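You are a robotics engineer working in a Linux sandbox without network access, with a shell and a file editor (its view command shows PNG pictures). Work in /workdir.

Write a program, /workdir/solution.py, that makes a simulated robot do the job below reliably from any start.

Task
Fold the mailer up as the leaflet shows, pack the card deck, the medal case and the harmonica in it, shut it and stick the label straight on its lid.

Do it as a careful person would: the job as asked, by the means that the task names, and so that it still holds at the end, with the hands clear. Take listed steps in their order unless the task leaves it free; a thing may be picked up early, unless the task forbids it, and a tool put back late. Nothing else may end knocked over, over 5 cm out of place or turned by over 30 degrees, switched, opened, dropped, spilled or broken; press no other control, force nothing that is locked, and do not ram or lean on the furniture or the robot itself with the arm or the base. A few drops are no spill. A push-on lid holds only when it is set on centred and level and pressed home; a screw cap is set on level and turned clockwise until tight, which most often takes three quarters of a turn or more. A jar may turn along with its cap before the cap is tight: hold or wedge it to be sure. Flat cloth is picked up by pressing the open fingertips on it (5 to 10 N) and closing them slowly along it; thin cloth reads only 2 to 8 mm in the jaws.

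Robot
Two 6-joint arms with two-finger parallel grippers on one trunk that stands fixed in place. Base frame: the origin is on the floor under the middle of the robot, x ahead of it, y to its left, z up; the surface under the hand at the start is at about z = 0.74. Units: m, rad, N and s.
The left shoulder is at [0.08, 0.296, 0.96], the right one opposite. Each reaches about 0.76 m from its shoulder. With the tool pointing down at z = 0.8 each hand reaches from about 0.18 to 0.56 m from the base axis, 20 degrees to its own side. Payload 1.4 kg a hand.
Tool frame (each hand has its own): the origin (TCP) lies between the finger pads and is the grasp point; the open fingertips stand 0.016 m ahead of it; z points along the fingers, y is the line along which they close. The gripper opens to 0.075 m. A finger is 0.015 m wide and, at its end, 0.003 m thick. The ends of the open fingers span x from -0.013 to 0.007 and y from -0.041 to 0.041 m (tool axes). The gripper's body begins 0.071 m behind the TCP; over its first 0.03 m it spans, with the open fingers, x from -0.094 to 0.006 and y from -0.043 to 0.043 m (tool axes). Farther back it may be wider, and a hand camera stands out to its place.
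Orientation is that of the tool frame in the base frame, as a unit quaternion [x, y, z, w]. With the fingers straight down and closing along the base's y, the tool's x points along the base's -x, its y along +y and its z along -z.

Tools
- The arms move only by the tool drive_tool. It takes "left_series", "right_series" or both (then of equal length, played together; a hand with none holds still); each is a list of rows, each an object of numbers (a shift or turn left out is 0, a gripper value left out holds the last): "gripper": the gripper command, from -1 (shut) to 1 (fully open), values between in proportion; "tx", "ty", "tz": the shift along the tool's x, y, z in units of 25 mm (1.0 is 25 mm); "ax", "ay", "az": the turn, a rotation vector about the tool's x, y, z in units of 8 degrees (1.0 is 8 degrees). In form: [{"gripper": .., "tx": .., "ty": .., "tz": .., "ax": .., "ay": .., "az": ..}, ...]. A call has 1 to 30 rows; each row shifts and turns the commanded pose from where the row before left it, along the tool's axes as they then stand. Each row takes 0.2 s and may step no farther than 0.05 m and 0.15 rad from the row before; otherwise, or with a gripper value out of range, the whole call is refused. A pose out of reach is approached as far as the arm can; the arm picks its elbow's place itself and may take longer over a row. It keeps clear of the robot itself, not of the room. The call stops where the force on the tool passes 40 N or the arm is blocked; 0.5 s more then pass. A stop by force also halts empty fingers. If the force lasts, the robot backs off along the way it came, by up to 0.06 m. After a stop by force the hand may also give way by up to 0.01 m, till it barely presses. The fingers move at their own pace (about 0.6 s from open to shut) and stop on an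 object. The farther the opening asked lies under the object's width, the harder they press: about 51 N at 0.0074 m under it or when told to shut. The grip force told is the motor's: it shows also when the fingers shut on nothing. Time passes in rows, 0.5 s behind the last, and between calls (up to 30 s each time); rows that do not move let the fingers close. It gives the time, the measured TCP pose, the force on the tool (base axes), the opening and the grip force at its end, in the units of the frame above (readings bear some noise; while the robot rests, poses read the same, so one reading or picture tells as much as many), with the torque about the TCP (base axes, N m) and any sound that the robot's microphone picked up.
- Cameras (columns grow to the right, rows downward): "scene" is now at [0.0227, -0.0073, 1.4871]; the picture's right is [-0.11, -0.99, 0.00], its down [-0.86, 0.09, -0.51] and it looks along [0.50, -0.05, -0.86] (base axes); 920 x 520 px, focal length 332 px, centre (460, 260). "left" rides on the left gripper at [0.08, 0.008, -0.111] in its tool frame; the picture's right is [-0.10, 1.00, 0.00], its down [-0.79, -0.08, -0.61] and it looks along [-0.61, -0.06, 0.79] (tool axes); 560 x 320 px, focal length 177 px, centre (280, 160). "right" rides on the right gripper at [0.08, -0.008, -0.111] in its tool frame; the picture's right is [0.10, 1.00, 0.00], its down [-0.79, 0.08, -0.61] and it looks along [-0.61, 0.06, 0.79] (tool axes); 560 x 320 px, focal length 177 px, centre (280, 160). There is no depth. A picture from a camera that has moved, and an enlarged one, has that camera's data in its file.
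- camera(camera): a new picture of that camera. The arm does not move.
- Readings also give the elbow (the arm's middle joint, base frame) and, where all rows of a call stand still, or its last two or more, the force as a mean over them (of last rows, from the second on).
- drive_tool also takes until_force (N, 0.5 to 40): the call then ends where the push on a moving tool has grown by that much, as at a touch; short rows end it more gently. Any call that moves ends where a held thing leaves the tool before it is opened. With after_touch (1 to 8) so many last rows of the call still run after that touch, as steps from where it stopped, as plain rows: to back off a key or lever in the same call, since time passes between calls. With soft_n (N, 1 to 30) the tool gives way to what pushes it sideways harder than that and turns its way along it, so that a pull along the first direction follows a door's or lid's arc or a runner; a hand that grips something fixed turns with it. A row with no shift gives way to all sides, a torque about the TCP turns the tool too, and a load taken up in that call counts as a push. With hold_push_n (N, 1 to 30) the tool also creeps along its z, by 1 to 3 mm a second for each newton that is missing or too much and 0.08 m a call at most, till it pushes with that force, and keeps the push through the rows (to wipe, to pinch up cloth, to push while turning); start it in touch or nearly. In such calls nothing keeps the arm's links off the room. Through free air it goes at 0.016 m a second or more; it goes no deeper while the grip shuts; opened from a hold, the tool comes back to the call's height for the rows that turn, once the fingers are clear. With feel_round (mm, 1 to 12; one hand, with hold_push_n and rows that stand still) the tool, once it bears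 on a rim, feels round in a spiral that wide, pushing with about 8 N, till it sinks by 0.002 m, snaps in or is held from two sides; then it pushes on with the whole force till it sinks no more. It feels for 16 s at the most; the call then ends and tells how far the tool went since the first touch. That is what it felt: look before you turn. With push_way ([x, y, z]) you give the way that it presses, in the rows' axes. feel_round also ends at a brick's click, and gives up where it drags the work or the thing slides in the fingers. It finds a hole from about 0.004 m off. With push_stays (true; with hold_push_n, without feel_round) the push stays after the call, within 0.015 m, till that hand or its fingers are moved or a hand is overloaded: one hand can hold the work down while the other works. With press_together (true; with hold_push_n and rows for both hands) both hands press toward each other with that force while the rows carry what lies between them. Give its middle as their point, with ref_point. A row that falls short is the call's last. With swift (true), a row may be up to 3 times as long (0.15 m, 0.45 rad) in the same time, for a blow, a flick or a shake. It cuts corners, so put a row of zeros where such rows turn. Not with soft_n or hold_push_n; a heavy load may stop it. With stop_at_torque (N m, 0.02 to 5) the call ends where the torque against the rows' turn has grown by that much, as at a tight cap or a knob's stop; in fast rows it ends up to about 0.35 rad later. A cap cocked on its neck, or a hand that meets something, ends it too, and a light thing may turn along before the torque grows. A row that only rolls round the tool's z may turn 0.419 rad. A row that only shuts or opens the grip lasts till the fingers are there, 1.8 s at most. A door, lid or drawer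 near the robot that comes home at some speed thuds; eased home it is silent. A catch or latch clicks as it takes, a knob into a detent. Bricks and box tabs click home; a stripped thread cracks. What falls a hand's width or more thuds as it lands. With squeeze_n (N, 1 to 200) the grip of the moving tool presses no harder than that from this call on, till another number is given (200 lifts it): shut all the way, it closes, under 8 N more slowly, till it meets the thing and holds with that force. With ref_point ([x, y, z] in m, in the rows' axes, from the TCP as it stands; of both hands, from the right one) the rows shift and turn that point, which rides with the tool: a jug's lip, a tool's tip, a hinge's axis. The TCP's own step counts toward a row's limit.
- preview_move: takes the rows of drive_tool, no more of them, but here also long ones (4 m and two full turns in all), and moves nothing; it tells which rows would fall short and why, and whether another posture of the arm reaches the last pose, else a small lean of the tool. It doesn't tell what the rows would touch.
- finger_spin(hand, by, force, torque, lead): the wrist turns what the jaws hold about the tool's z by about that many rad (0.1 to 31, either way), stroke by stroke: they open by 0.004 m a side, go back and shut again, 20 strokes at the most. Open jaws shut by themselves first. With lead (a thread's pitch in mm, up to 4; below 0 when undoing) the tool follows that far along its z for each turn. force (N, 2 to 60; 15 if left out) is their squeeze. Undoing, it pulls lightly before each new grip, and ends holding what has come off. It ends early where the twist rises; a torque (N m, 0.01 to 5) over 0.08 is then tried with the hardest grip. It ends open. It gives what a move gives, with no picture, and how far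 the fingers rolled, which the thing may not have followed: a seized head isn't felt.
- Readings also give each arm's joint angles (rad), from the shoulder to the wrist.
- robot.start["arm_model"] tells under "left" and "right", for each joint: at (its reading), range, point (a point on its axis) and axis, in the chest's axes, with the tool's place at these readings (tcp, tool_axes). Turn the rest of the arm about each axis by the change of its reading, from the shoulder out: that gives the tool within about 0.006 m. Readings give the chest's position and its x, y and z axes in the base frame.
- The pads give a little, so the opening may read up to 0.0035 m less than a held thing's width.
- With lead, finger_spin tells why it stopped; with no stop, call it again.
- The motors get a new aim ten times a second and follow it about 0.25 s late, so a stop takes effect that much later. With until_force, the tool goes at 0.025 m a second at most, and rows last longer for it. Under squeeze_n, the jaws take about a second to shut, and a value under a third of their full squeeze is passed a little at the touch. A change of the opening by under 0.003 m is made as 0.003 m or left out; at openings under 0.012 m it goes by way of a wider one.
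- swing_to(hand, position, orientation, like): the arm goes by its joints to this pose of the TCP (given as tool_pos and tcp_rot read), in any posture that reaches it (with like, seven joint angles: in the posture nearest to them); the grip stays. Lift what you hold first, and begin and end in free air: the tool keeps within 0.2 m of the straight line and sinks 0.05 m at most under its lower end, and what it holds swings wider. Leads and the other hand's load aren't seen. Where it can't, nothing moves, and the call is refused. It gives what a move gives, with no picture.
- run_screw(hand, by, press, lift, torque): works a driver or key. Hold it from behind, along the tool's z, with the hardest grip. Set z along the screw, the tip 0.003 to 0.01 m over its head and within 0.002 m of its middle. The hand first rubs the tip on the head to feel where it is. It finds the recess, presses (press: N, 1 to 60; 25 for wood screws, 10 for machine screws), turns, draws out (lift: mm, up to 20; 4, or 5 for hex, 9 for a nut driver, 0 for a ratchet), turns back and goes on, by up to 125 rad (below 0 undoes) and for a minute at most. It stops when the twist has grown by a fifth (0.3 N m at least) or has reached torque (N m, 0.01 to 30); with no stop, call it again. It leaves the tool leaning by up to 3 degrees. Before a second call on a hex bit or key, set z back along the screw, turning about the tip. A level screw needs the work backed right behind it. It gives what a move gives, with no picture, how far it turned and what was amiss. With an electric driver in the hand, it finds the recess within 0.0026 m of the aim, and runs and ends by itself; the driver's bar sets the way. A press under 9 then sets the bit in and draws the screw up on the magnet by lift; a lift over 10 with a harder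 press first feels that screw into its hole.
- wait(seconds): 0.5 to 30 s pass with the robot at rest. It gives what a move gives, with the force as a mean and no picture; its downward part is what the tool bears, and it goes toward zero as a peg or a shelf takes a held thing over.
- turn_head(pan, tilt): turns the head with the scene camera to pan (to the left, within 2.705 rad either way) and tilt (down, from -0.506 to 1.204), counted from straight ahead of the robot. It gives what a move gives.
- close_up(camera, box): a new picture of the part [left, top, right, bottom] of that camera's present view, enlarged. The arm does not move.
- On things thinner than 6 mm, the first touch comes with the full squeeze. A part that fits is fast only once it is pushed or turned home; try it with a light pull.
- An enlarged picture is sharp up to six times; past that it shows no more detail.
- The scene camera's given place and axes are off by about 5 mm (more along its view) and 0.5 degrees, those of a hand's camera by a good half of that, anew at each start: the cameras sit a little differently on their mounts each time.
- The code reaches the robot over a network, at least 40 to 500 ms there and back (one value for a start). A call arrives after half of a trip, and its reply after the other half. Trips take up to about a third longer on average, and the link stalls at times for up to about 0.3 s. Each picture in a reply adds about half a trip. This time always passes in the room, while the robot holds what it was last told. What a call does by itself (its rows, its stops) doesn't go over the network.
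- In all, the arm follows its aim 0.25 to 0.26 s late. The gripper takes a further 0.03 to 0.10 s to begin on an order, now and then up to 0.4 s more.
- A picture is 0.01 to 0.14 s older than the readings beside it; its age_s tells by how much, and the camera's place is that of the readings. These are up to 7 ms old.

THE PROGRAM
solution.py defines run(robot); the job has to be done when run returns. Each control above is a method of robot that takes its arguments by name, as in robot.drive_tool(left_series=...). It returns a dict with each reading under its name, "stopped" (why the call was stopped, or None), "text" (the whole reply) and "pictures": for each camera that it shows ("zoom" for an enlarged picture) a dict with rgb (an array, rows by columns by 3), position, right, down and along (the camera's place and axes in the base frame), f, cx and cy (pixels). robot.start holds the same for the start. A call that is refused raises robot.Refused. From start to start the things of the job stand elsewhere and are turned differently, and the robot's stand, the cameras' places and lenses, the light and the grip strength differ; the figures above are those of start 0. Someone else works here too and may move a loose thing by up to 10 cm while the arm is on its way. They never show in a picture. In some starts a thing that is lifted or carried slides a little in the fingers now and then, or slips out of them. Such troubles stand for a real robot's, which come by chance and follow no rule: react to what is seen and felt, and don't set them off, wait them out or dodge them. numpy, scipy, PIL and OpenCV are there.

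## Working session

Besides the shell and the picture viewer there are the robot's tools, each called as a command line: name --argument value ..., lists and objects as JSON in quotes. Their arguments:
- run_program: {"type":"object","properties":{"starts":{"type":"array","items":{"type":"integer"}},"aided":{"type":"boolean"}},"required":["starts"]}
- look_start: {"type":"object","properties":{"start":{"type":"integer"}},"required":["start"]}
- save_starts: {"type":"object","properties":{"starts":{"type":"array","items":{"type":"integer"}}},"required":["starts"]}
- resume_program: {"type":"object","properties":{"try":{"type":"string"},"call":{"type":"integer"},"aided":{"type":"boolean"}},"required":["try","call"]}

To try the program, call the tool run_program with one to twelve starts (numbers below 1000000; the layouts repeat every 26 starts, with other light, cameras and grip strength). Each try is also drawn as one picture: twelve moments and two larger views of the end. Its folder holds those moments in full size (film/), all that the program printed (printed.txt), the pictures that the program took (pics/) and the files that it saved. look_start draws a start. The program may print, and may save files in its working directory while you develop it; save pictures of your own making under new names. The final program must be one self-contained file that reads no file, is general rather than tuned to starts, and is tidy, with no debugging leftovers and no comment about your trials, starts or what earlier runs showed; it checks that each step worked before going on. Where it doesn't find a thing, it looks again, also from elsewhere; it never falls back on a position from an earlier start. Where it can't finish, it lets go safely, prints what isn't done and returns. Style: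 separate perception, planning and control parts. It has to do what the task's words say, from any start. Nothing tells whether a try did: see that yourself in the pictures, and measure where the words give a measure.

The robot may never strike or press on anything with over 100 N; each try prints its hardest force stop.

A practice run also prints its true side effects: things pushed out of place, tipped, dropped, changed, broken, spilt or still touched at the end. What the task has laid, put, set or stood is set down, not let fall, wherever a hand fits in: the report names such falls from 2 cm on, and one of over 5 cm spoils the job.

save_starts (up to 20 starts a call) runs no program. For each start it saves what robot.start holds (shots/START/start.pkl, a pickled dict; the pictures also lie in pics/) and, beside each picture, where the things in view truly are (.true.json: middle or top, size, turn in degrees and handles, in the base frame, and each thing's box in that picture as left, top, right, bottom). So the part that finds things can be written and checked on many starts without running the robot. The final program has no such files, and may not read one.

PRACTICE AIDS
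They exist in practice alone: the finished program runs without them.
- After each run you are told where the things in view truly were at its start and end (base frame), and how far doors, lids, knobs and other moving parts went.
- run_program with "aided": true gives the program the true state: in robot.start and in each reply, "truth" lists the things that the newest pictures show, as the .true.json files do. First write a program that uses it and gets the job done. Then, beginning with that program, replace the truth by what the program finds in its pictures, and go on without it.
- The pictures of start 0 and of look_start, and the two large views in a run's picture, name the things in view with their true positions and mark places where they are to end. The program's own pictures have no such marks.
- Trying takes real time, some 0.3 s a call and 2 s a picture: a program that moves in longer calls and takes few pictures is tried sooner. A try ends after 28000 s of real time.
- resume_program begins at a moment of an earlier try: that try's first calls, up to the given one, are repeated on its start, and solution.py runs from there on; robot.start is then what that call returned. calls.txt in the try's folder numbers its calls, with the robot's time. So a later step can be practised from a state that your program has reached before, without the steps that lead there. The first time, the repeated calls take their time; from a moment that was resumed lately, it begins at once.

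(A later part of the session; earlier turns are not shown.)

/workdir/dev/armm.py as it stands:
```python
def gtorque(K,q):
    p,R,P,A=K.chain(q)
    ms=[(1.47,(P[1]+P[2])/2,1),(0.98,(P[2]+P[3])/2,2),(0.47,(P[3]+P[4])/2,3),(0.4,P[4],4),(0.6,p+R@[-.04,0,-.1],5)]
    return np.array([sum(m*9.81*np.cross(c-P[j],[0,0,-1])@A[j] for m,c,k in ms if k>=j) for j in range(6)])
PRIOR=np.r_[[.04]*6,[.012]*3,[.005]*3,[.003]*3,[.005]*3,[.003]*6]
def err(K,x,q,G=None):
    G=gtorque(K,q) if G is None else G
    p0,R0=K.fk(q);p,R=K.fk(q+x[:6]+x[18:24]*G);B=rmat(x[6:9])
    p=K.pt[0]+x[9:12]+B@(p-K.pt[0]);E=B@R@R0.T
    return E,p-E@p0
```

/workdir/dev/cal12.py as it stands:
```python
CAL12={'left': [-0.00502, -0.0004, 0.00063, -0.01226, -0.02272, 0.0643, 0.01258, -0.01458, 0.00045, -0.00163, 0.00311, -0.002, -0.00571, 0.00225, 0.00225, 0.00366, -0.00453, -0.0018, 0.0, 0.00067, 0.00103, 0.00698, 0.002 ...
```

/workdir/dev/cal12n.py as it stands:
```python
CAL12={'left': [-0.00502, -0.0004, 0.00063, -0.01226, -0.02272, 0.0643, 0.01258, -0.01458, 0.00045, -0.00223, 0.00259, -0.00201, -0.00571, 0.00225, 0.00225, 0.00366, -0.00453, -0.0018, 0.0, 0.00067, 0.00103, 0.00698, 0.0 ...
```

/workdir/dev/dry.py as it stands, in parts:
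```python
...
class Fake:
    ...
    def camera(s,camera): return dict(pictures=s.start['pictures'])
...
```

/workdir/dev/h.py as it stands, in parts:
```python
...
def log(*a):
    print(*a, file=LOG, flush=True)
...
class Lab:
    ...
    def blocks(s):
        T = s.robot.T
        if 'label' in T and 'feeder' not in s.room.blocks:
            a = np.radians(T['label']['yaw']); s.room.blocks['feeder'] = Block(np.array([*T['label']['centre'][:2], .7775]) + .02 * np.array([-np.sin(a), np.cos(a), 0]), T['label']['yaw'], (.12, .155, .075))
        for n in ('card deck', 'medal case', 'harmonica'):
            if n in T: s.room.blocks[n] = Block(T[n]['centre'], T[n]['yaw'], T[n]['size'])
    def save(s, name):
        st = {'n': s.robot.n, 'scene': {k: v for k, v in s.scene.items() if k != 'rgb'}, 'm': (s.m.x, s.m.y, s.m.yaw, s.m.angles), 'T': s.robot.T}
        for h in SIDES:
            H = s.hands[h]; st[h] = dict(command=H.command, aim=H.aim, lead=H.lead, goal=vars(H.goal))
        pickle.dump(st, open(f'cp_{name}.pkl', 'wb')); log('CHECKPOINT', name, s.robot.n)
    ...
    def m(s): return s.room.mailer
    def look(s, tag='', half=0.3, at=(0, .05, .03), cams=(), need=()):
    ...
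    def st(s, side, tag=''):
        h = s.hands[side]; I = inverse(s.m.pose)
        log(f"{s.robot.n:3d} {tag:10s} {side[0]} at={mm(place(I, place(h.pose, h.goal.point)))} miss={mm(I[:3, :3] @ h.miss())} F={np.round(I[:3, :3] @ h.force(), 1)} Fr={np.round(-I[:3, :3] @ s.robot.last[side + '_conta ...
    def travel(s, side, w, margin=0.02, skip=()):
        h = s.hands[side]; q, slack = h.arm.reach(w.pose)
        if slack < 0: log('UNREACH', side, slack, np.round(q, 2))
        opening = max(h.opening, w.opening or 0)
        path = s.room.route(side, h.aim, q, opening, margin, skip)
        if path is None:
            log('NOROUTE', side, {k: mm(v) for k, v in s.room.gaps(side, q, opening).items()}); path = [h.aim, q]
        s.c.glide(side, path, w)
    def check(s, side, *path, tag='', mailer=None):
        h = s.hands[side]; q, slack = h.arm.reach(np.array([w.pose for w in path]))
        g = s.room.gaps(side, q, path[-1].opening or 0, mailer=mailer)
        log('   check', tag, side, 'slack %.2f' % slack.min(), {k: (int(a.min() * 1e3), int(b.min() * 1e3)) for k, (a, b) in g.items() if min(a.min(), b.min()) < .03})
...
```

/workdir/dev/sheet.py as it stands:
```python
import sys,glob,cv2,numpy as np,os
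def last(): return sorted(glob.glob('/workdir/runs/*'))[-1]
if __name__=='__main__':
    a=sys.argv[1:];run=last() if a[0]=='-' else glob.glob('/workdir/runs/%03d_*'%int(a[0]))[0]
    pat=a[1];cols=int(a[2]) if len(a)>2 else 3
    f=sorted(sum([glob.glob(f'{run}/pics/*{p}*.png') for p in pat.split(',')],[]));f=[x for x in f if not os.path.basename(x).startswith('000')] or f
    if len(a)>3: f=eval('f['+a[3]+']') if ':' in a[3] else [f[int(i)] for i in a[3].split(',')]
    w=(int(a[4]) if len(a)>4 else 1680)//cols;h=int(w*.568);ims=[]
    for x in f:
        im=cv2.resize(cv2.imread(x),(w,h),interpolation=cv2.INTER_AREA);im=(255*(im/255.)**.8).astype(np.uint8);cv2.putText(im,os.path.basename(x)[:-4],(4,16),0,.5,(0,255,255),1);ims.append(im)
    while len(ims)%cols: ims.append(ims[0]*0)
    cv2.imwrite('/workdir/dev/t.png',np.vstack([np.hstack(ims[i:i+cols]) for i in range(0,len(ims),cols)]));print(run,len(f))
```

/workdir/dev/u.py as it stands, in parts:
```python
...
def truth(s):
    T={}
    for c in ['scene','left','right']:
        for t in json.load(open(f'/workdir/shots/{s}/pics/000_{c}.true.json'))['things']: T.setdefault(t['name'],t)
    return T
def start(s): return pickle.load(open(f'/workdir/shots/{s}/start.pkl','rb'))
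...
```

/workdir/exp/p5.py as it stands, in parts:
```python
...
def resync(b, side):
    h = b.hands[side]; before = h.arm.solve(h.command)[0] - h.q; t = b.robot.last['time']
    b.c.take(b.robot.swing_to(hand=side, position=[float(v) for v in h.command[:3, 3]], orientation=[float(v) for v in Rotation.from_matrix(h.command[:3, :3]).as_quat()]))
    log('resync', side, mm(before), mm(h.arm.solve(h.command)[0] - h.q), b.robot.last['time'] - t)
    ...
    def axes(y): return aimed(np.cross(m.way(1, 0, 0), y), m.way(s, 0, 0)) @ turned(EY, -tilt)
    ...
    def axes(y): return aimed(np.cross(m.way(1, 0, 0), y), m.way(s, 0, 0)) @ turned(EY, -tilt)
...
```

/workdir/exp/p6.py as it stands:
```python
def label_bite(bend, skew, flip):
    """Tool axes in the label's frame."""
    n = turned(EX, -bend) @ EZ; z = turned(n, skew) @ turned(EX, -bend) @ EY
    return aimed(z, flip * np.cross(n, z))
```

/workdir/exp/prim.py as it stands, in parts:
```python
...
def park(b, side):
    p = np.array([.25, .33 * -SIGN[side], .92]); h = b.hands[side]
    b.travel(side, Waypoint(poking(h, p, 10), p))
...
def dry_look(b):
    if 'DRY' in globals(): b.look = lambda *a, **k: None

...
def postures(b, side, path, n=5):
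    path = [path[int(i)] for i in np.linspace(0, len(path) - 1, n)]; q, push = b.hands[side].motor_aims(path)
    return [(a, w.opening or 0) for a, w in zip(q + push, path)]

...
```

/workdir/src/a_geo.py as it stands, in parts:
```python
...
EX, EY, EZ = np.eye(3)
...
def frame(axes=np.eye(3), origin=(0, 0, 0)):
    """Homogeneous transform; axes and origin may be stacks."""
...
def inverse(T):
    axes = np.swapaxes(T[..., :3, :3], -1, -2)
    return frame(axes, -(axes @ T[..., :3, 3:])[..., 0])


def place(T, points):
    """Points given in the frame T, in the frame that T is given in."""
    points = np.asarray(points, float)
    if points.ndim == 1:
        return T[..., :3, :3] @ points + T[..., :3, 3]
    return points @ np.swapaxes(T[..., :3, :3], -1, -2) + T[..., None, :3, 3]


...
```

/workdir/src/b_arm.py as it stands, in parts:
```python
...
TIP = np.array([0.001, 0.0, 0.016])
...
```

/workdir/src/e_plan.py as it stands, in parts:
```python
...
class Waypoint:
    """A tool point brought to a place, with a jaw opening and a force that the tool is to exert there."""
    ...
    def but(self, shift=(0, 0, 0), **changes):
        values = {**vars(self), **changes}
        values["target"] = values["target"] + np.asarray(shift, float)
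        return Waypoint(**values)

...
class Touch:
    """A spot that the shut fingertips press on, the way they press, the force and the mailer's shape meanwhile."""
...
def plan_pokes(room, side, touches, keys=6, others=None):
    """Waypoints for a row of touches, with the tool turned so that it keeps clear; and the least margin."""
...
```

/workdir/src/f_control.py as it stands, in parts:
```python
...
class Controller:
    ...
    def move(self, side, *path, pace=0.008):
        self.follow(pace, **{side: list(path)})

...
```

resume_program --try "060_start12" --call 410 --aided true

```text
start 12: the program ran to its end; ended at 1088 s after 17 calls; force stops 0; side effects: keepsake label is still touched; keepsake label does not stay where it was left; picture: runs/061_start12/film.png
truly, at the start (base frame, m): mailer middle [0.41, 0.033, 0.741], turned -87.0 degrees; card deck middle [0.47, 0.441, 0.748], turned -139.0 degrees; mailer inside top [0.414, 0.033, 0.743], turned -87.0 degrees; medal case middle [0.597, 0.334, 0.748], turned -174.0 degrees; harmonica middle [0.296, -0.266, 0.748], turned -151.0 degrees; label middle [0.524, -0.319, 0.815], turned -88.0 degrees; mailer left front ear middle [0.31, 0.15, 0.741], turned to -0.0 degrees (shut 90.0, open 0.0); mailer left wall top middle [0.402, 0.208, 0.741], turned to 0.0 degrees (shut 90.0, open 0.0); mailer left inner wall middle [0.4, 0.247, 0.741], turned to 0.0 degrees (shut 90.0, open 0.0); mailer left outer wall middle [0.403, 0.168, 0.741], turned to -0.0 degrees (shut 90.0, open 0.0); mailer right front ear middle [0.321, -0.093, 0.741], turned to -0.0 degrees (shut 90.0, open 0.0); mailer front wall middle [0.315, 0.029, 0.741], turned to -0.0 degrees (shut 90.0,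 open 0.0); mailer left back ear middle [0.498, 0.159, 0.741], turned to 0.0 degrees (shut 90.0, open 0.0); mailer right outer wall middle [0.416, -0.102, 0.741], turned to -0.0 degrees (shut 90.0, open 0.0); mailer right wall top middle [0.418, -0.142, 0.741], turned to 0.0 degrees (shut 90.0, open 0.0); mailer back wall middle [0.505, 0.037, 0.741], turned to -0.0 degrees (shut 90.0, open 0.0)
truly, at the end (base frame, m): label middle [0.266, -0.324, 0.89], turned 170.0 degrees; mailer left wall top middle [0.387, 0.097, 0.814], turned to 90.6 degrees (shut 90.0, open 0.0); mailer right wall top middle [0.391, -0.094, 0.814], turned to 93.2 degrees (shut 90.0, open 0.0); mailer left outer wall middle [0.387, 0.1, 0.778], turned to 89.6 degrees (shut 90.0, open 0.0); mailer right outer wall middle [0.391, -0.097, 0.778], turned to 89.6 degrees (shut 90.0, open 0.0); mailer left inner wall middle [0.387, 0.093, 0.778], turned to 88.9 degrees (shut 90.0, open 0.0); mailer left lid wing middle [0.389, 0.089, 0.785], turned to 89.2 degrees (shut 90.0, open 0.0); mailer right inner wall middle [0.391, -0.09, 0.778], turned to 86.2 degrees (shut 90.0, open 0.0); mailer right lid wing middle [0.392, -0.086, 0.785], turned to 89.2 degrees (shut 90.0, open 0.0); label feeder middle [0.562, -0.318, 0.777], turned -88.0 degrees; mailer front wall middle [0.329, 0.001, 0.778], turned to 89.3 degrees (shut 90.0, open 0.0); mailer tuck flap middle [0.332, 0.001, 0.777], turned to 88.5 degrees (shut 90.0, open 0.0); mailer lid middle [0.389, 0.002, 0.812], turned to 91.2 degrees (shut 90.0, open 0.0); mailer back wall middle [0.447, 0.003, 0.778], turned to 91.0 degrees (shut 90.0, open 0.0)
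truly, parts that move: mailer left front ear turns from 90 (shut) to 0 (open) degrees: -0 at the start, -0 to -0 on the way, -0 at the end; mailer left wall top turns from 90 (shut) to 0 (open) degrees: 0 at the start, 0 to 90.6 on the way, 90.6 at the end; mailer left inner wall turns from 90 (shut) to 0 (open) degrees: 0 at the start, 0 to 88.9 on the way, 88.9 at the end; mailer left outer wall turns from 90 (shut) to 0 (open) degrees: -0 at the start, -0 to 89.6 on the way, 89.6 at the end; mailer right front ear turns from 90 (shut) to 0 (open) degrees: -0 at the start, -0 to -0 on the way, -0 at the end; mailer front wall turns from 90 (shut) to 0 (open) degrees: -0 at the start, -0 to 89.3 on the way, 89.3 at the end; mailer left back ear turns from 90 (shut) to 0 (open) degrees: 0 at the start, 0 to 0 on the way, 0 at the end; mailer right outer wall turns from 90 (shut) to 0 (open) degrees: -0 at the start, -0 to 89.6 on the way, 89.6 at the end
```

```bash
cd /workdir && dev/lg; python3 dev/sheet.py - left 3 : 1400
```

```text
/workdir/runs/061_start12
resync right [ -0.4 4.9 3.1 8.7 -7.6 -14.1] [ -1. 3.9 1.5 7. -7.2 -11.8] 0.900000000000091
LABEL near {'name': 'label', 'centre': [0.398, -0.017, 0.851], 'size': [0.07, 0.09, 0.0], 'yaw': -87.0, 'tilt': 33, 'foot_top_z': [0.827, 0.875]}
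414 near r at=[ 20.6 -22.3 127.6] miss=[-0.6 -0.7 -5.1] F=[ 0.3 0. -0.1] Fr=[-1.2 1.2 -1.7] w=0.2
LABEL touch {'name': 'label', 'centre': [0.398, -0.018, 0.853], 'size': [0.07, 0.09, 0.0], 'yaw': -87.0, 'tilt': 30, 'foot_top_z': [0.831, 0.875]}
416 touch r at=[ 18.9 -25.5 126.4] miss=[ 1.1 -4.5 -28.9] F=[-0.9 0.8 -3.5] Fr=[ -6.5 3.5 -11.8] w=0.2
LABEL down {'name': 'label', 'centre': [0.398, -0.017, 0.856], 'size': [0.07, 0.09, 0.0], 'yaw': -87.0, 'tilt': 27, 'foot_top_z': [0.836, 0.876]}
418 down r at=[ 18.4 -26.7 126.8] miss=[ 1.6 -8.3 -49.3] F=[-2. 1.8 -6.2] Fr=[ -8.3 2. -17. ] w=0.2
CHECKPOINT down 418
LABEL open {'name': 'label', 'centre': [0.399, -0.016, 0.856], 'size': [0.07, 0.09, 0.0], 'yaw': -87.0, 'tilt': 27, 'foot_top_z': [0.836, 0.876]}
420 open r at=[ 17.9 -25. 131.6] miss=[ 2.1 -10. -50.1] F=[-1.8 0.8 -6. ] Fr=[ -3.9 1.4 -14.2] w=11.0
LABEL back {'name': 'label', 'centre': [0.391, -0.019, 0.85], 'size': [0.07, 0.09, 0.0], 'yaw': -88.0, 'tilt': 25, 'foot_top_z': [0.83, 0.87]}
422 back r at=[ 21.2 -34.8 125.7] miss=[ -1.2 -25.2 -44.2] F=[-3.3 -8.7 -2.3] Fr=[ -5.7 -5.1 -10.5] w=11.3
LABEL up {'name': 'label', 'centre': [0.348, -0.018, 0.838], 'size': [0.07, 0.09, 0.0], 'yaw': -87.0, 'tilt': 33, 'foot_top_z': [0.814, 0.862]}
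424 up r at=[ 19. -70.9 120.8] miss=[1. 0.9 1.7] F=[-0.1 0.3 -0.4] Fr=[-1. 0.3 0.8] w=12.2
 LOOK 427 end 0.389 0.001 -89.0 FW=89.3 BW=91 LID=91.2 TF=88.5 LLW=89.2 LOW=89.6 LWT=90.6 LIW=88.9 RLW=89.2 ROW=89.6 RWT=93.2 RIW=86.2
CHECKPOINT laid 427
{'name': 'label', 'centre': [0.266, -0.325, 0.89], 'size': [0.07, 0.09, 0.0], 'yaw': 170.0, 'tilt': 90, 'foot_top_z': [0.833, 0.947]}
/workdir/runs/061_start12 7
```

View /workdir/dev/t.png

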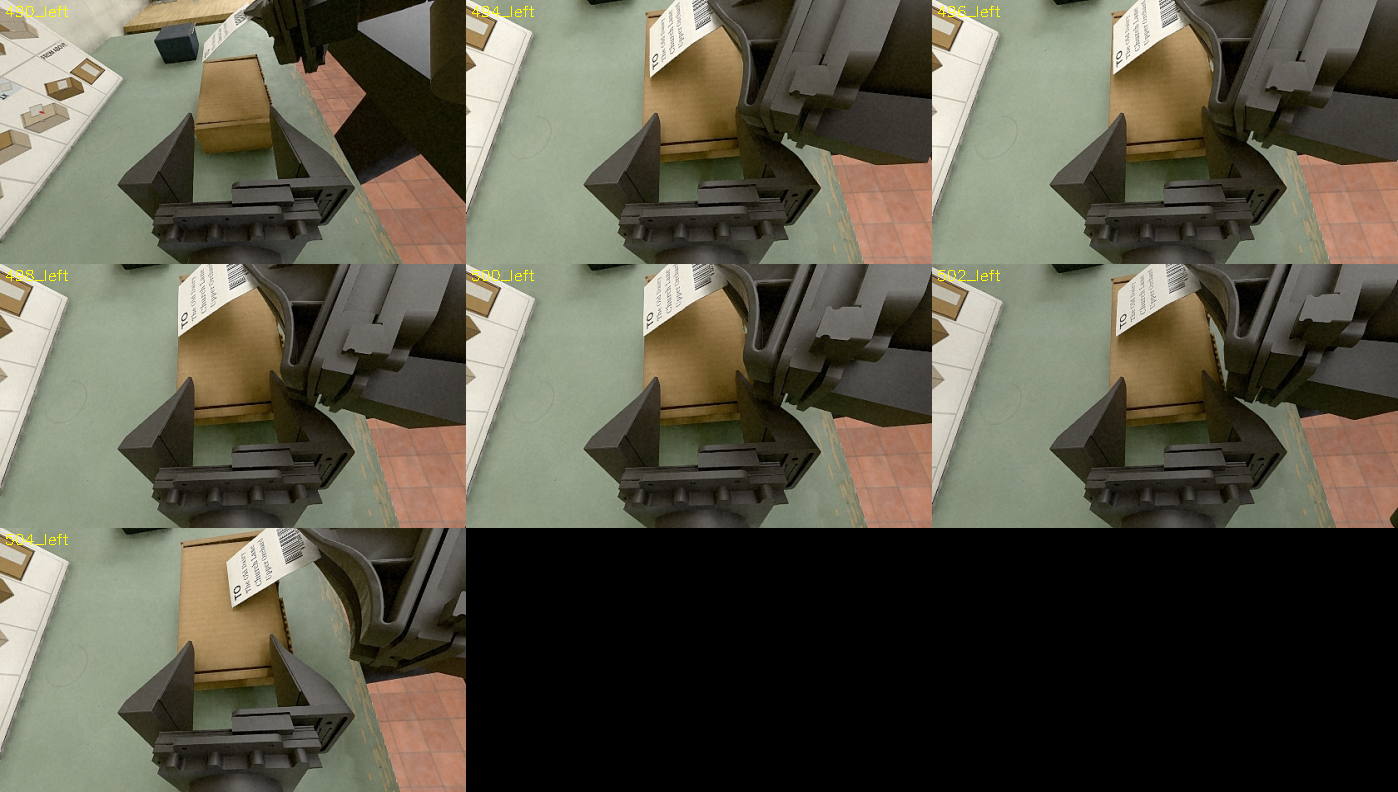

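```bash
cd /workdir && cat > exp/lab2.py <<'EOF'
def see_label(b, tag, at):
    R = b.robot; R.camera(camera='left'); L = dict(R.T['label']); L.pop('box', 0)
    log('LABEL', tag, L); b.st('right', tag)
def run(robot):
    b = Lab(robot, CAL12); dry_look(b); c = b.c; R = b.robot; P = 'right'; h = b.hands[P]
    for n in ('card deck', 'medal case', 'harmonica'): b.room.blocks.pop(n)
    b.blocks = lambda: None
    M = b.m.pose @ frame(np.eye(3), (.02, 0, .0725))
    def at(y, z, bend=28, **k): return Waypoint(M[:3, :3] @ label_bite(bend, -25, -1), place(M, [0, y, z]), TIP, **{'opening': 0, **k})
    end = at(-.035, .012); b.check(P, end)
    T = [Touch(place(M, [-.01, .03, z]), -EZ, -f * EZ, b.m) for z, f in ((.045, 0), (.003, 0), (0, 6))]
    path, margin = plan_pokes(b.room, 'left', T, keys=2, others=postures(b, P, [end, at(-.023, .05)], 2)); log('   check', margin, np.round(inverse(M)[:3, :3] @ path[0].axes, 2).T)
    b.travel('left', path[0].but(-.03 * path[0].axes[:, 2]))
    resync(b, P)
    c.move(P, at(-.021, .052)); see_label(b, 'near', M[:3, 3])
    c.move(P, at(-.022, .04), at(-.029, .025), pace=.005); see_label(b, 'touch', M[:3, 3])
    c.move(P, end, pace=.005); see_label(b, 'down', M[:3, 3]); b.save('down')
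    c.move('left', *path); b.st('left'); see_label(b, 'pressed', 0)
    c.move(P, *[end.but(.004 * EZ, opening=.012)] * 3); see_label(b, 'open', M[:3, 3])
    c.move(P, at(-.06, .014, opening=.012), pace=.005); see_label(b, 'back', M[:3, 3])
    c.move(P, at(-.07, .05, opening=.012), pace=.008); see_label(b, 'up', M[:3, 3])
    park(b, 'right'); b.save('held'); c.move('left', *path[::-1]); park(b, 'left'); b.look('end', half=.12); b.save('laid'); log(R.T['label'])
EOF
dev/mk prim+p2+p3+p4+p5+p6+lab2 12 60:over
```

```text
   check  right slack 0.43 {'feeder': (6, 44), 'platform': (103, 14), 'trunk': (197, 0), 'mailer': (4, 15), 'arm': (18, 10)}
   check 0.018461709281618145 [[ 0.81 -0.48  0.34]
 rows 113
resume runs/060_start12 call 410
```

```bash
cd /workdir && sed -i "s/for n in ('card deck', 'medal case', 'harmonica'): b.room.blocks.pop(n)/b.room.blocks.clear()/" exp/lab2.py && dev/mk prim+p2+p3+p4+p5+p6+lab2 12 60:over
```

```text
   check  right slack 0.43 {'platform': (103, 14), 'trunk': (197, 0), 'mailer': (4, 15), 'arm': (18, 10)}
   check 0.018461709281618145 [[ 0.81 -0.48  0.34]
 rows 113
resume runs/060_start12 call 410
```

resume_program --try "060_start12" --call 410 --aided true

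```text
start 12: the program ran to its end; ended at 1101 s after 21 calls; force stops 0; side effects: none; picture: runs/062_start12/film.png
truly, at the start (base frame, m): mailer middle [0.41, 0.033, 0.741], turned -87.0 degrees; card deck middle [0.47, 0.441, 0.748], turned -139.0 degrees; mailer inside top [0.414, 0.033, 0.743], turned -87.0 degrees; medal case middle [0.597, 0.334, 0.748], turned -174.0 degrees; harmonica middle [0.296, -0.266, 0.748], turned -151.0 degrees; label middle [0.524, -0.319, 0.815], turned -88.0 degrees; mailer left front ear middle [0.31, 0.15, 0.741], turned to -0.0 degrees (shut 90.0, open 0.0); mailer left wall top middle [0.402, 0.208, 0.741], turned to 0.0 degrees (shut 90.0, open 0.0); mailer left inner wall middle [0.4, 0.247, 0.741], turned to 0.0 degrees (shut 90.0, open 0.0); mailer left outer wall middle [0.403, 0.168, 0.741], turned to -0.0 degrees (shut 90.0, open 0.0); mailer right front ear middle [0.321, -0.093, 0.741], turned to -0.0 degrees (shut 90.0, open 0.0); mailer front wall middle [0.315, 0.029, 0.741], turned to -0.0 degrees (shut 90.0, open 0.0); mailer left back ear middle [0.498, 0.159, 0.741], turned to 0.0 degrees (shut 90.0, open 0.0); mailer right outer wall middle [0.416, -0.102, 0.741], turned to -0.0 degrees (shut 90.0, open 0.0); mailer right wall top middle [0.418, -0.142, 0.741], turned to 0.0 degrees (shut 90.0, open 0.0); mailer back wall middle [0.505, 0.037, 0.741], turned to -0.0 degrees (shut 90.0, open 0.0)
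truly, at the end (base frame, m): label middle [0.388, -0.017, 0.815], turned -83.0 degrees; mailer left wall top middle [0.385, 0.095, 0.814], turned to 90.6 degrees (shut 90.0, open 0.0); mailer right wall top middle [0.39, -0.095, 0.814], turned to 93.2 degrees (shut 90.0, open 0.0); mailer left outer wall middle [0.385, 0.099, 0.778], turned to 89.6 degrees (shut 90.0, open 0.0); mailer right outer wall middle [0.39, -0.098, 0.778], turned to 89.6 degrees (shut 90.0, open 0.0); mailer left inner wall middle [0.385, 0.091, 0.778], turned to 88.9 degrees (shut 90.0, open 0.0); mailer left lid wing middle [0.387, 0.087, 0.785], turned to 89.2 degrees (shut 90.0, open 0.0); mailer right inner wall middle [0.39, -0.091, 0.778], turned to 86.3 degrees (shut 90.0, open 0.0); mailer right lid wing middle [0.391, -0.087, 0.785], turned to 89.2 degrees (shut 90.0, open 0.0); label feeder middle [0.562, -0.318, 0.777], turned -88.0 degrees; mailer front wall middle [0.328, -0.001, 0.778], turned to 89.3 degrees (shut 90.0, open 0.0); mailer tuck flap middle [0.331, -0.001, 0.777], turned to 88.4 degrees (shut 90.0, open 0.0); mailer lid middle [0.388, 0.0, 0.812], turned to 91.3 degrees (shut 90.0, open 0.0); mailer back wall middle [0.446, 0.002, 0.778], turned to 91.0 degrees (shut 90.0, open 0.0)
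truly, parts that move: mailer left front ear turns from 90 (shut) to 0 (open) degrees: -0 at the start, -0 to -0 on the way, -0 at the end; mailer left wall top turns from 90 (shut) to 0 (open) degrees: 0 at the start, 0 to 90.6 on the way, 90.6 at the end; mailer left inner wall turns from 90 (shut) to 0 (open) degrees: 0 at the start, 0 to 88.9 on the way, 88.9 at the end; mailer left outer wall turns from 90 (shut) to 0 (open) degrees: -0 at the start, -0 to 89.6 on the way, 89.6 at the end; mailer right front ear turns from 90 (shut) to 0 (open) degrees: -0 at the start, -0 to -0 on the way, -0 at the end; mailer front wall turns from 90 (shut) to 0 (open) degrees: -0 at the start, -0 to 89.3 on the way, 89.3 at the end; mailer left back ear turns from 90 (shut) to 0 (open) degrees: 0 at the start, 0 to 0 on the way, 0 at the end; mailer right outer wall turns from 90 (shut) to 0 (open) degrees: -0 at the start, -0 to 89.6 on the way, 89.6 at the end
```

```bash
cd /workdir && dev/lg; python3 dev/sheet.py - left,zoom 3 1: 1400
```

```text
/workdir/runs/062_start12
 [-0.52 -0.86 -0. ]
 [ 0.29 -0.18 -0.94]]
resync right [ -0.4 4.9 3.1 8.7 -7.6 -14.1] [-0.7 5.1 1.2 5.6 -8.3 -9.5] 1.0
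LABEL near {'name': 'label', 'centre': [0.398, -0.015, 0.846], 'size': [0.07, 0.09, 0.0], 'yaw': -83.0, 'tilt': 36, 'foot_top_z': [0.819, 0.873]}
414 near r at=[ 20.8 -20.2 124.1] miss=[-0.8 -0.8 0.4] F=[ 0.1 -0.3 0. ] Fr=[ 0.2 0.3 -1.1] w=0.2
LABEL touch {'name': 'label', 'centre': [0.396, -0.016, 0.831], 'size': [0.07, 0.09, 0.0], 'yaw': -83.0, 'tilt': 17, 'foot_top_z': [0.816, 0.846]}
416 touch r at=[ 20.6 -29.3 97.3] miss=[-0.6 0.3 0.2] F=[-0.1 -0.6 0. ] Fr=[-4.6 1. -1.5] w=0.2
LABEL down {'name': 'label', 'centre': [0.391, -0.017, 0.823], 'size': [0.07, 0.09, 0.0], 'yaw': -83.0, 'tilt': 3, 'foot_top_z': [0.813, 0.832]}
418 down r at=[ 20.8 -34.6 83.5] miss=[-0.8 -0.4 1. ] F=[-0.2 -0.9 -0. ] Fr=[-2.5 -0.3 -0.9] w=0.2
CHECKPOINT down 418
419 l at=[ 7.4 28.9 72.9] miss=[ 2.6 1.1 -0.4] F=[ 1.5 0. -7.5] Fr=[-1.8 -5.5 -7.9] w=0.0
LABEL pressed {'name': 'label', 'centre': [0.391, -0.017, 0.823], 'size': [0.07, 0.09, 0.0], 'yaw': -83.0, 'tilt': 2, 'foot_top_z': [0.814, 0.832]}
420 pressed r at=[ 21.1 -34.7 83.5] miss=[-1.1 -0.3 1. ] F=[-0.2 -1. 0. ] Fr=[-0.7 0.3 -0.7] w=0.2
LABEL open {'name': 'label', 'centre': [0.39, -0.017, 0.821], 'size': [0.07, 0.09, 0.0], 'yaw': -83.0, 'tilt': 2, 'foot_top_z': [0.813, 0.829]}
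422 open r at=[ 20.8 -34.6 87.6] miss=[-0.8 -0.4 0.9] F=[-0. -1.4 0.3] Fr=[ 1.9 -0.2 0.1] w=12.2
LABEL back {'name': 'label', 'centre': [0.388, -0.017, 0.815], 'size': [0.07, 0.09, 0.0], 'yaw': -83.0, 'tilt': 2, 'foot_top_z': [0.813, 0.816]}
424 back r at=[ 18.4 -60.6 89.4] miss=[ 1.6 0.6 -2.9] F=[-0. 0.6 -0.6] Fr=[ 1.2 -1.1 -0.6] w=12.2
LABEL up {'name': 'label', 'centre': [0.388, -0.017, 0.815], 'size': [0.07, 0.09, 0.0], 'yaw': -83.0, 'tilt': 2, 'foot_top_z': [0.813, 0.816]}
426 up r at=[ 20.6 -71. 121.4] miss=[-0.6 1. 1.1] F=[-0.4 -0.3 0.1] Fr=[0.3 0.1 0.4] w=12.2
CHECKPOINT held 428
 LOOK 431 end 0.389 0.001 -89.0 FW=89.3 BW=91 LID=91.3 TF=88.4 LLW=89.2 LOW=89.6 LWT=90.6 LIW=88.9 RLW=89.2 ROW=89.6 RWT=93.2 RIW=86.3
CHECKPOINT laid 431
{'name': 'label', 'centre': [0.388, -0.017, 0.815], 'size': [0.07, 0.09, 0.0], 'yaw': -83.0, 'tilt': 2, 'foot_top_z': [0.813, 0.816]}
/workdir/runs/062_start12 8
```

View /workdir/dev/t.png

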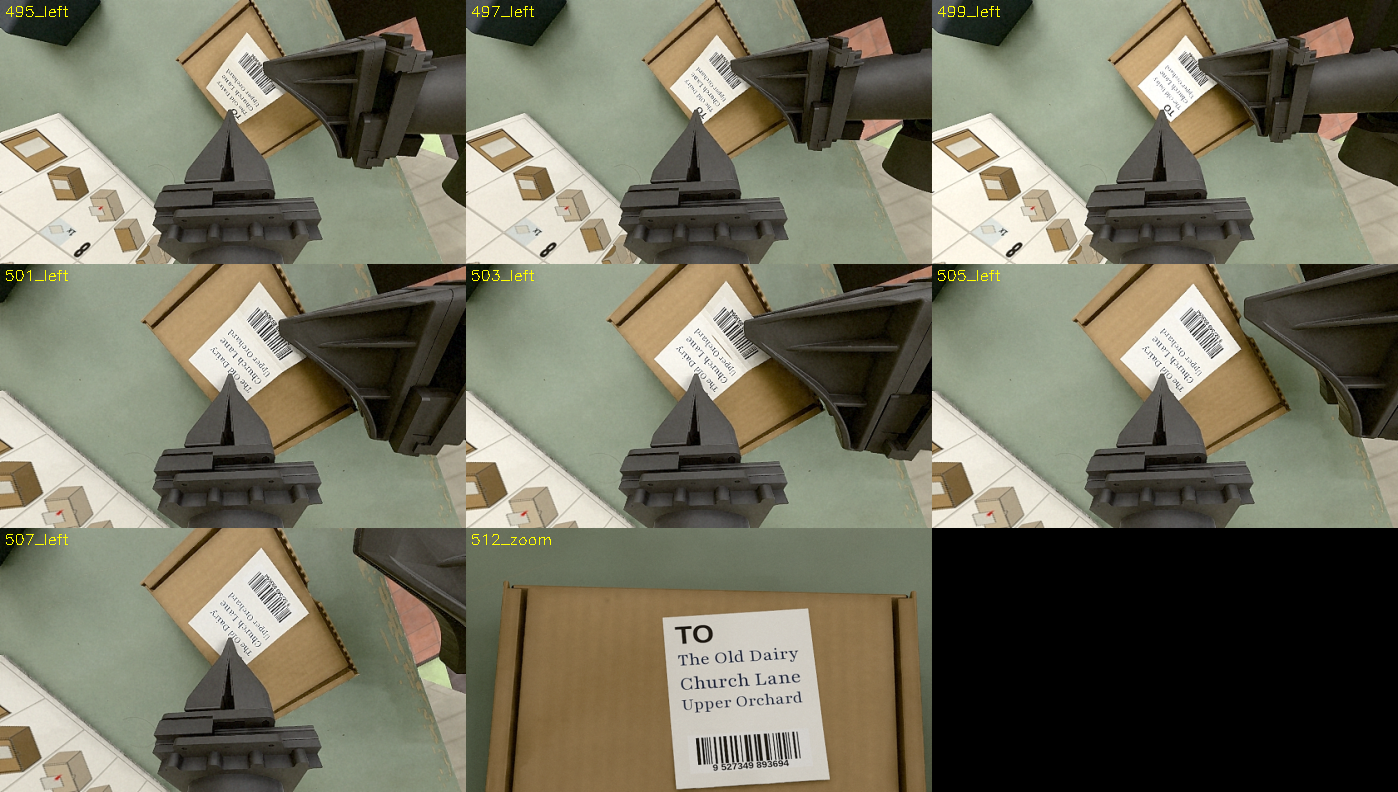

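```bash
cd /workdir
cat dev/cal0.py | cut -c1-260; cat dev/cal5.py | cut -c1-260; cat dev/cal12n.py | cut -c1-700; ls runs/062_start12/pics | tail -5; ls runs/055_start12/pics | wc -l
```

```text
from u import *
from kin import *
from scipy.optimize import least_squares
from scipy.ndimage import map_coordinates
half=[(0,-.1205),(.0078,-.1237),(.011,-.1315),(.095,-.1315),(.095,-.130),(.123,-.128),(.149,-.115),(.149,-.0655),(.146,-.0625),(.0983,-.0615),(.0983,-.0605),(.1713,-.0605),(.1713,-.0565),(.2487,-.054),
(.2487,.054),(.1713,.0565),(.1713,.0605),(.0983,.0605),(.0983,.0615),(.146,.0625),(.149,.0655),(.149,.115),(.123,.128),(.095,.130),(.0873,.1335),(.105,.137),(.120,.146),(.136,.163),(.150,.183),(.150,.2175),(.0873,.240),(.0873,.2469),(.0822,.2469),(.0822,.2935)
OUT=np.array(half+[(-x,y) for x,y in half[::-1]])
def samples(step=0.004):
    P=[];N=[];I=[]
    for i,(a,b) in enumerate(zip(OUT[:-1],OUT[1:])):
        L=np.linalg.norm(b-a)
        if L<0.014: continue
        d=(b-a)/L
        for t in np.arange(0.003,L-0.002,step):
            p=a+t*d
            if .058<abs(p[1])<.064 and abs(p[0])<.153: continue
            if .125<p[1]<.14 and abs(p[0])<.11: continue
            if abs(p[0])>.248 and .018<abs(p[1])<.045: continue
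            P.append(p);N.append([d[1],-d[0]]);I.append(i)
    return np.array(P),np.array(N),np.array(I)
def moved(p,x):
    R=rmat(x[3:6]);q=dict(p);q['position']=p['position']+x[:3]
    for k in('right','down','along'): q[k]=R@p[k]
    return q
def fitcam(p,c,yaw,x=None):
    im=p['rgb'].astype(float)+4;s=im.sum(2)
    card=((im[...,0]-im[...,1])/s)
    lo,hi=np.percentile(card[s>150],[10,90]);th=(lo+hi)/2
    ch=np.clip((card-th)/(hi-lo)*2,-1,1)
    ok=cv2.erode((s>0.45*np.percentile(s,70)).astype(np.uint8),np.ones((1,1)))
    ok=cv2.morphologyEx(ok,cv2.MORPH_CLOSE,np.ones((7,7)));ok=cv2.erode(ok,np.ones((5,5))).astype(float)
    P,N,I=samples();Rm=rot([0,0,1],np.radians(yaw))
    W=np.c_[P,np.zeros(len(P))]@Rm.T+[c[0],c[1],0.7415];WN=np.c_[N,np.zeros(len(P))]@Rm.T
    x=np.zeros(6) if x is None else x
    H,Wd=s.shape
    for rad in (22,22,16,12,8,6,4,3,3):
        q=moved(p,x);uv=proj(q,W);T=np.cross(WN,[0,0,1]);t=proj(q,W+T*1e-3)-uv;n=np.c_[-t[:,1],t[:,0]];n/=np.linalg.norm(n,axis=1)[:,None]
        n*=np.sign(np.sum(n*(proj(q,W+WN*1e-3)-uv),1))[:,None]
        ts=np.arange(-rad-3,rad+3.1,.5);S=uv[:,None]+ts[None,:,None]*n[:,None]-.5
        pr=map_coordinates(ch,[S[...,1],S[...,0]],order=1);v=map_coordinates(ok,[S[...,1],S[...,0]],order=1)
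        g=(pr[:,:-4]-pr[:,4:])*np.minimum(v[:,:-4],v[:,4:]);g=cv2.GaussianBlur(g,(5,1),1);tt=ts[2:-2]
        k=np.clip(np.argmax(g*(1-.3*(tt/(rad+3))**2),1),1,len(tt)-2);ii=np.arange(len(k))
        a,b_,c_=g[ii,k-1],g[ii,k],g[ii,k+1];off=tt[k]+.5*np.clip((a-c_)/(2*(a-2*b_+c_)-1e-9),-1,1)
        good=(b_>.5)&((W-q['position'])@q['along']>.03)
        tgt=uv+off[:,None]*n
        f=lambda x:np.r_[np.sum((proj(moved(p,x),W[good])-tgt[good])*n[good],1),x[:3]/.02,x[3:]/.1]
        r=least_squares(f,x,loss='cauchy',f_scale=max(.5,rad/4),x_scale=.01);x=r.x
    return x,np.median(np.abs(r.fun[:-6])),good.sum(),(P,N,I,good,off)
if __name__=='__main__':
    import sys
    data,m,st=pickle.load(open(sys.argv[1]+'/data.pkl','rb'))
    out=[];ims=[]
    for h,p,r in data:
        x,res,n,_=fitcam(p,m['centre'],m['yaw'])
        if r:
            tp,tR=pose(r,h);R=rmat(x[3:]);tip=p['position']+x[:3]+R@(tp-p['position'])
            print(h[0],f'{res:.2f} {n:3d}','dTCP',np.round((tip-tp)*1e3,1),'rot(tool)',np.round(np.degrees(tR.T@x[3:]),1),'q',np.round(joints(r,h),2))
            out.append((h,joints(r,h),tp,tR,tip,R@tR,res,n))
            im=p['rgb'].copy()
            Rm=rot([0,0,1],np.radians(m['yaw']));W=np.c_[OUT,np.zeros(len(OUT))]@Rm.T+[*m['centre'][:2],.743]
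            cv2.polylines(im,[(proj(moved(p,x),W)*16-8).astype(np.int32)],True,(0,255,255),1,cv2.LINE_AA,4);ims.append(im)
        else: print(h,f'{res:.2f} {n:3d}',np.round(x[:3]*1e3,1),np.round(np.degrees(x[3:]),2))
    pickle.dump((out,st),open('cal.pkl','wb'))
    save('t.png',np.vstack([np.hstack(ims[i:i+3]) for i in (0,3,12)]))
from cal2 import *
exec(open('armm.py').read())
obs,W,st=pickle.load(open('obs.pkl','rb'));res={}
for h in ('left','right'):
    K=Kin(st,h);D=[]
    for _,p,r,x,t,n,g in [o for o in obs if o[0]==h]:
        f=lambda x:np.sum((proj(moved(p,x),W[g])-t)*n,1)
        Jm=np.array([(f(x+1e-5*np.eye(6)[i])-f(x))/1e-5 for i in range(6)]).T
        q=joints(r,h);_,_,P_,A=K.chain(q);J=np.vstack([np.cross(A,p['position']-P_).T,A.T])
        C=np.linalg.inv(Jm.T@Jm/.5**2+np.eye(6)/.05**2)+.0012**2*J@J.T
        D.append((q,gtorque(K,q),p['position'],pose(r,h)[1],x,np.linalg.inv(np.linalg.cholesky(C))))
    def f(x):
        o=[]
        for q,G,c,R,m,L in D:
            E,t=err(K,x,q,G);o.append(L@np.r_[E@(c+R@x[12:15])+t-c-m[:3],rvec(E@R@rmat(x[15:18])@R.T@rmat(m[3:]).T)])
        return np.r_[np.concatenate(o),x/PRIOR]
    s=least_squares(f,np.zeros(24),x_scale=PRIOR,loss='soft_l1',f_scale=2);res[h]=[round(float(v),5) for v in s.x];print(h,s.cost,np.round(s.x*1e3,1))
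open('cal12.py','w').write('CAL12='+repr(res)+'\n')
CAL12={'left': [-0.00502, -0.0004, 0.00063, -0.01226, -0.02272, 0.0643, 0.01258, -0.01458, 0.00045, -0.00223, 0.00259, -0.00201, -0.00571, 0.00225, 0.00225, 0.00366, -0.00453, -0.0018, 0.0, 0.00067, 0.00103, 0.00698, 0.00292, 1e-05], 'right': [-0.01413, 0.02237, -0.02175, -0.0573, -0.03018, -0.0041, -0.00303, -0.01863, 0.00125, -0.01281, -0.0009, 0.0002, -0.00416, -0.00158, 0.00254, -0.00032, 0.00088, 0.0005, 0.0, -0.00024, 0.00333, 0.0051, 0.00095, -6e-05]}
505_left.png
507_left.json
507_left.png
512_zoom.json
512_zoom.png
22
```

```bash
cd /workdir && python3 -c "
import sys; sys.path.insert(0,'dev'); import u, cv2, numpy as np
ims=[cv2.resize(u.start(S)['pictures']['scene']['rgb'],(460,260),interpolation=cv2.INTER_AREA) for S in (0,2,3,5,7,9,11,16,18,20,22,24)]
u.save('dev/t.png',np.vstack([np.hstack(ims[i:i+3]) for i in range(0,12,3)]))
for S in range(26):
    T=u.truth(S); f=lambda n:'%5.2f %5.2f %4d'%(*T[n]['centre'][:2],T[n]['yaw']) if n in T else '       -        '
    print('%2d'%S,*[f(n)+' |' for n in ('mailer inside','card deck','medal case','harmonica','label')], np.round(u.start(S)['head pan, tilt'],2))
"
```

```text
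Traceback (most recent call last):
  File "<string>", line 7, in <module>
    print('%2d'%S,*[f(n)+' |' for n in ('mailer inside','card deck','medal case','harmonica','label')], np.round(u.start(S)['head pan, tilt'],2))
                    ~^^^
  File "<string>", line 6, in <lambda>
    T=u.truth(S); f=lambda n:'%5.2f %5.2f %4d'%(*T[n]['centre'][:2],T[n]['yaw']) if n in T else '       -        '
                                                 ~~~~^^^^^^^^^^
KeyError: 'centre'
```

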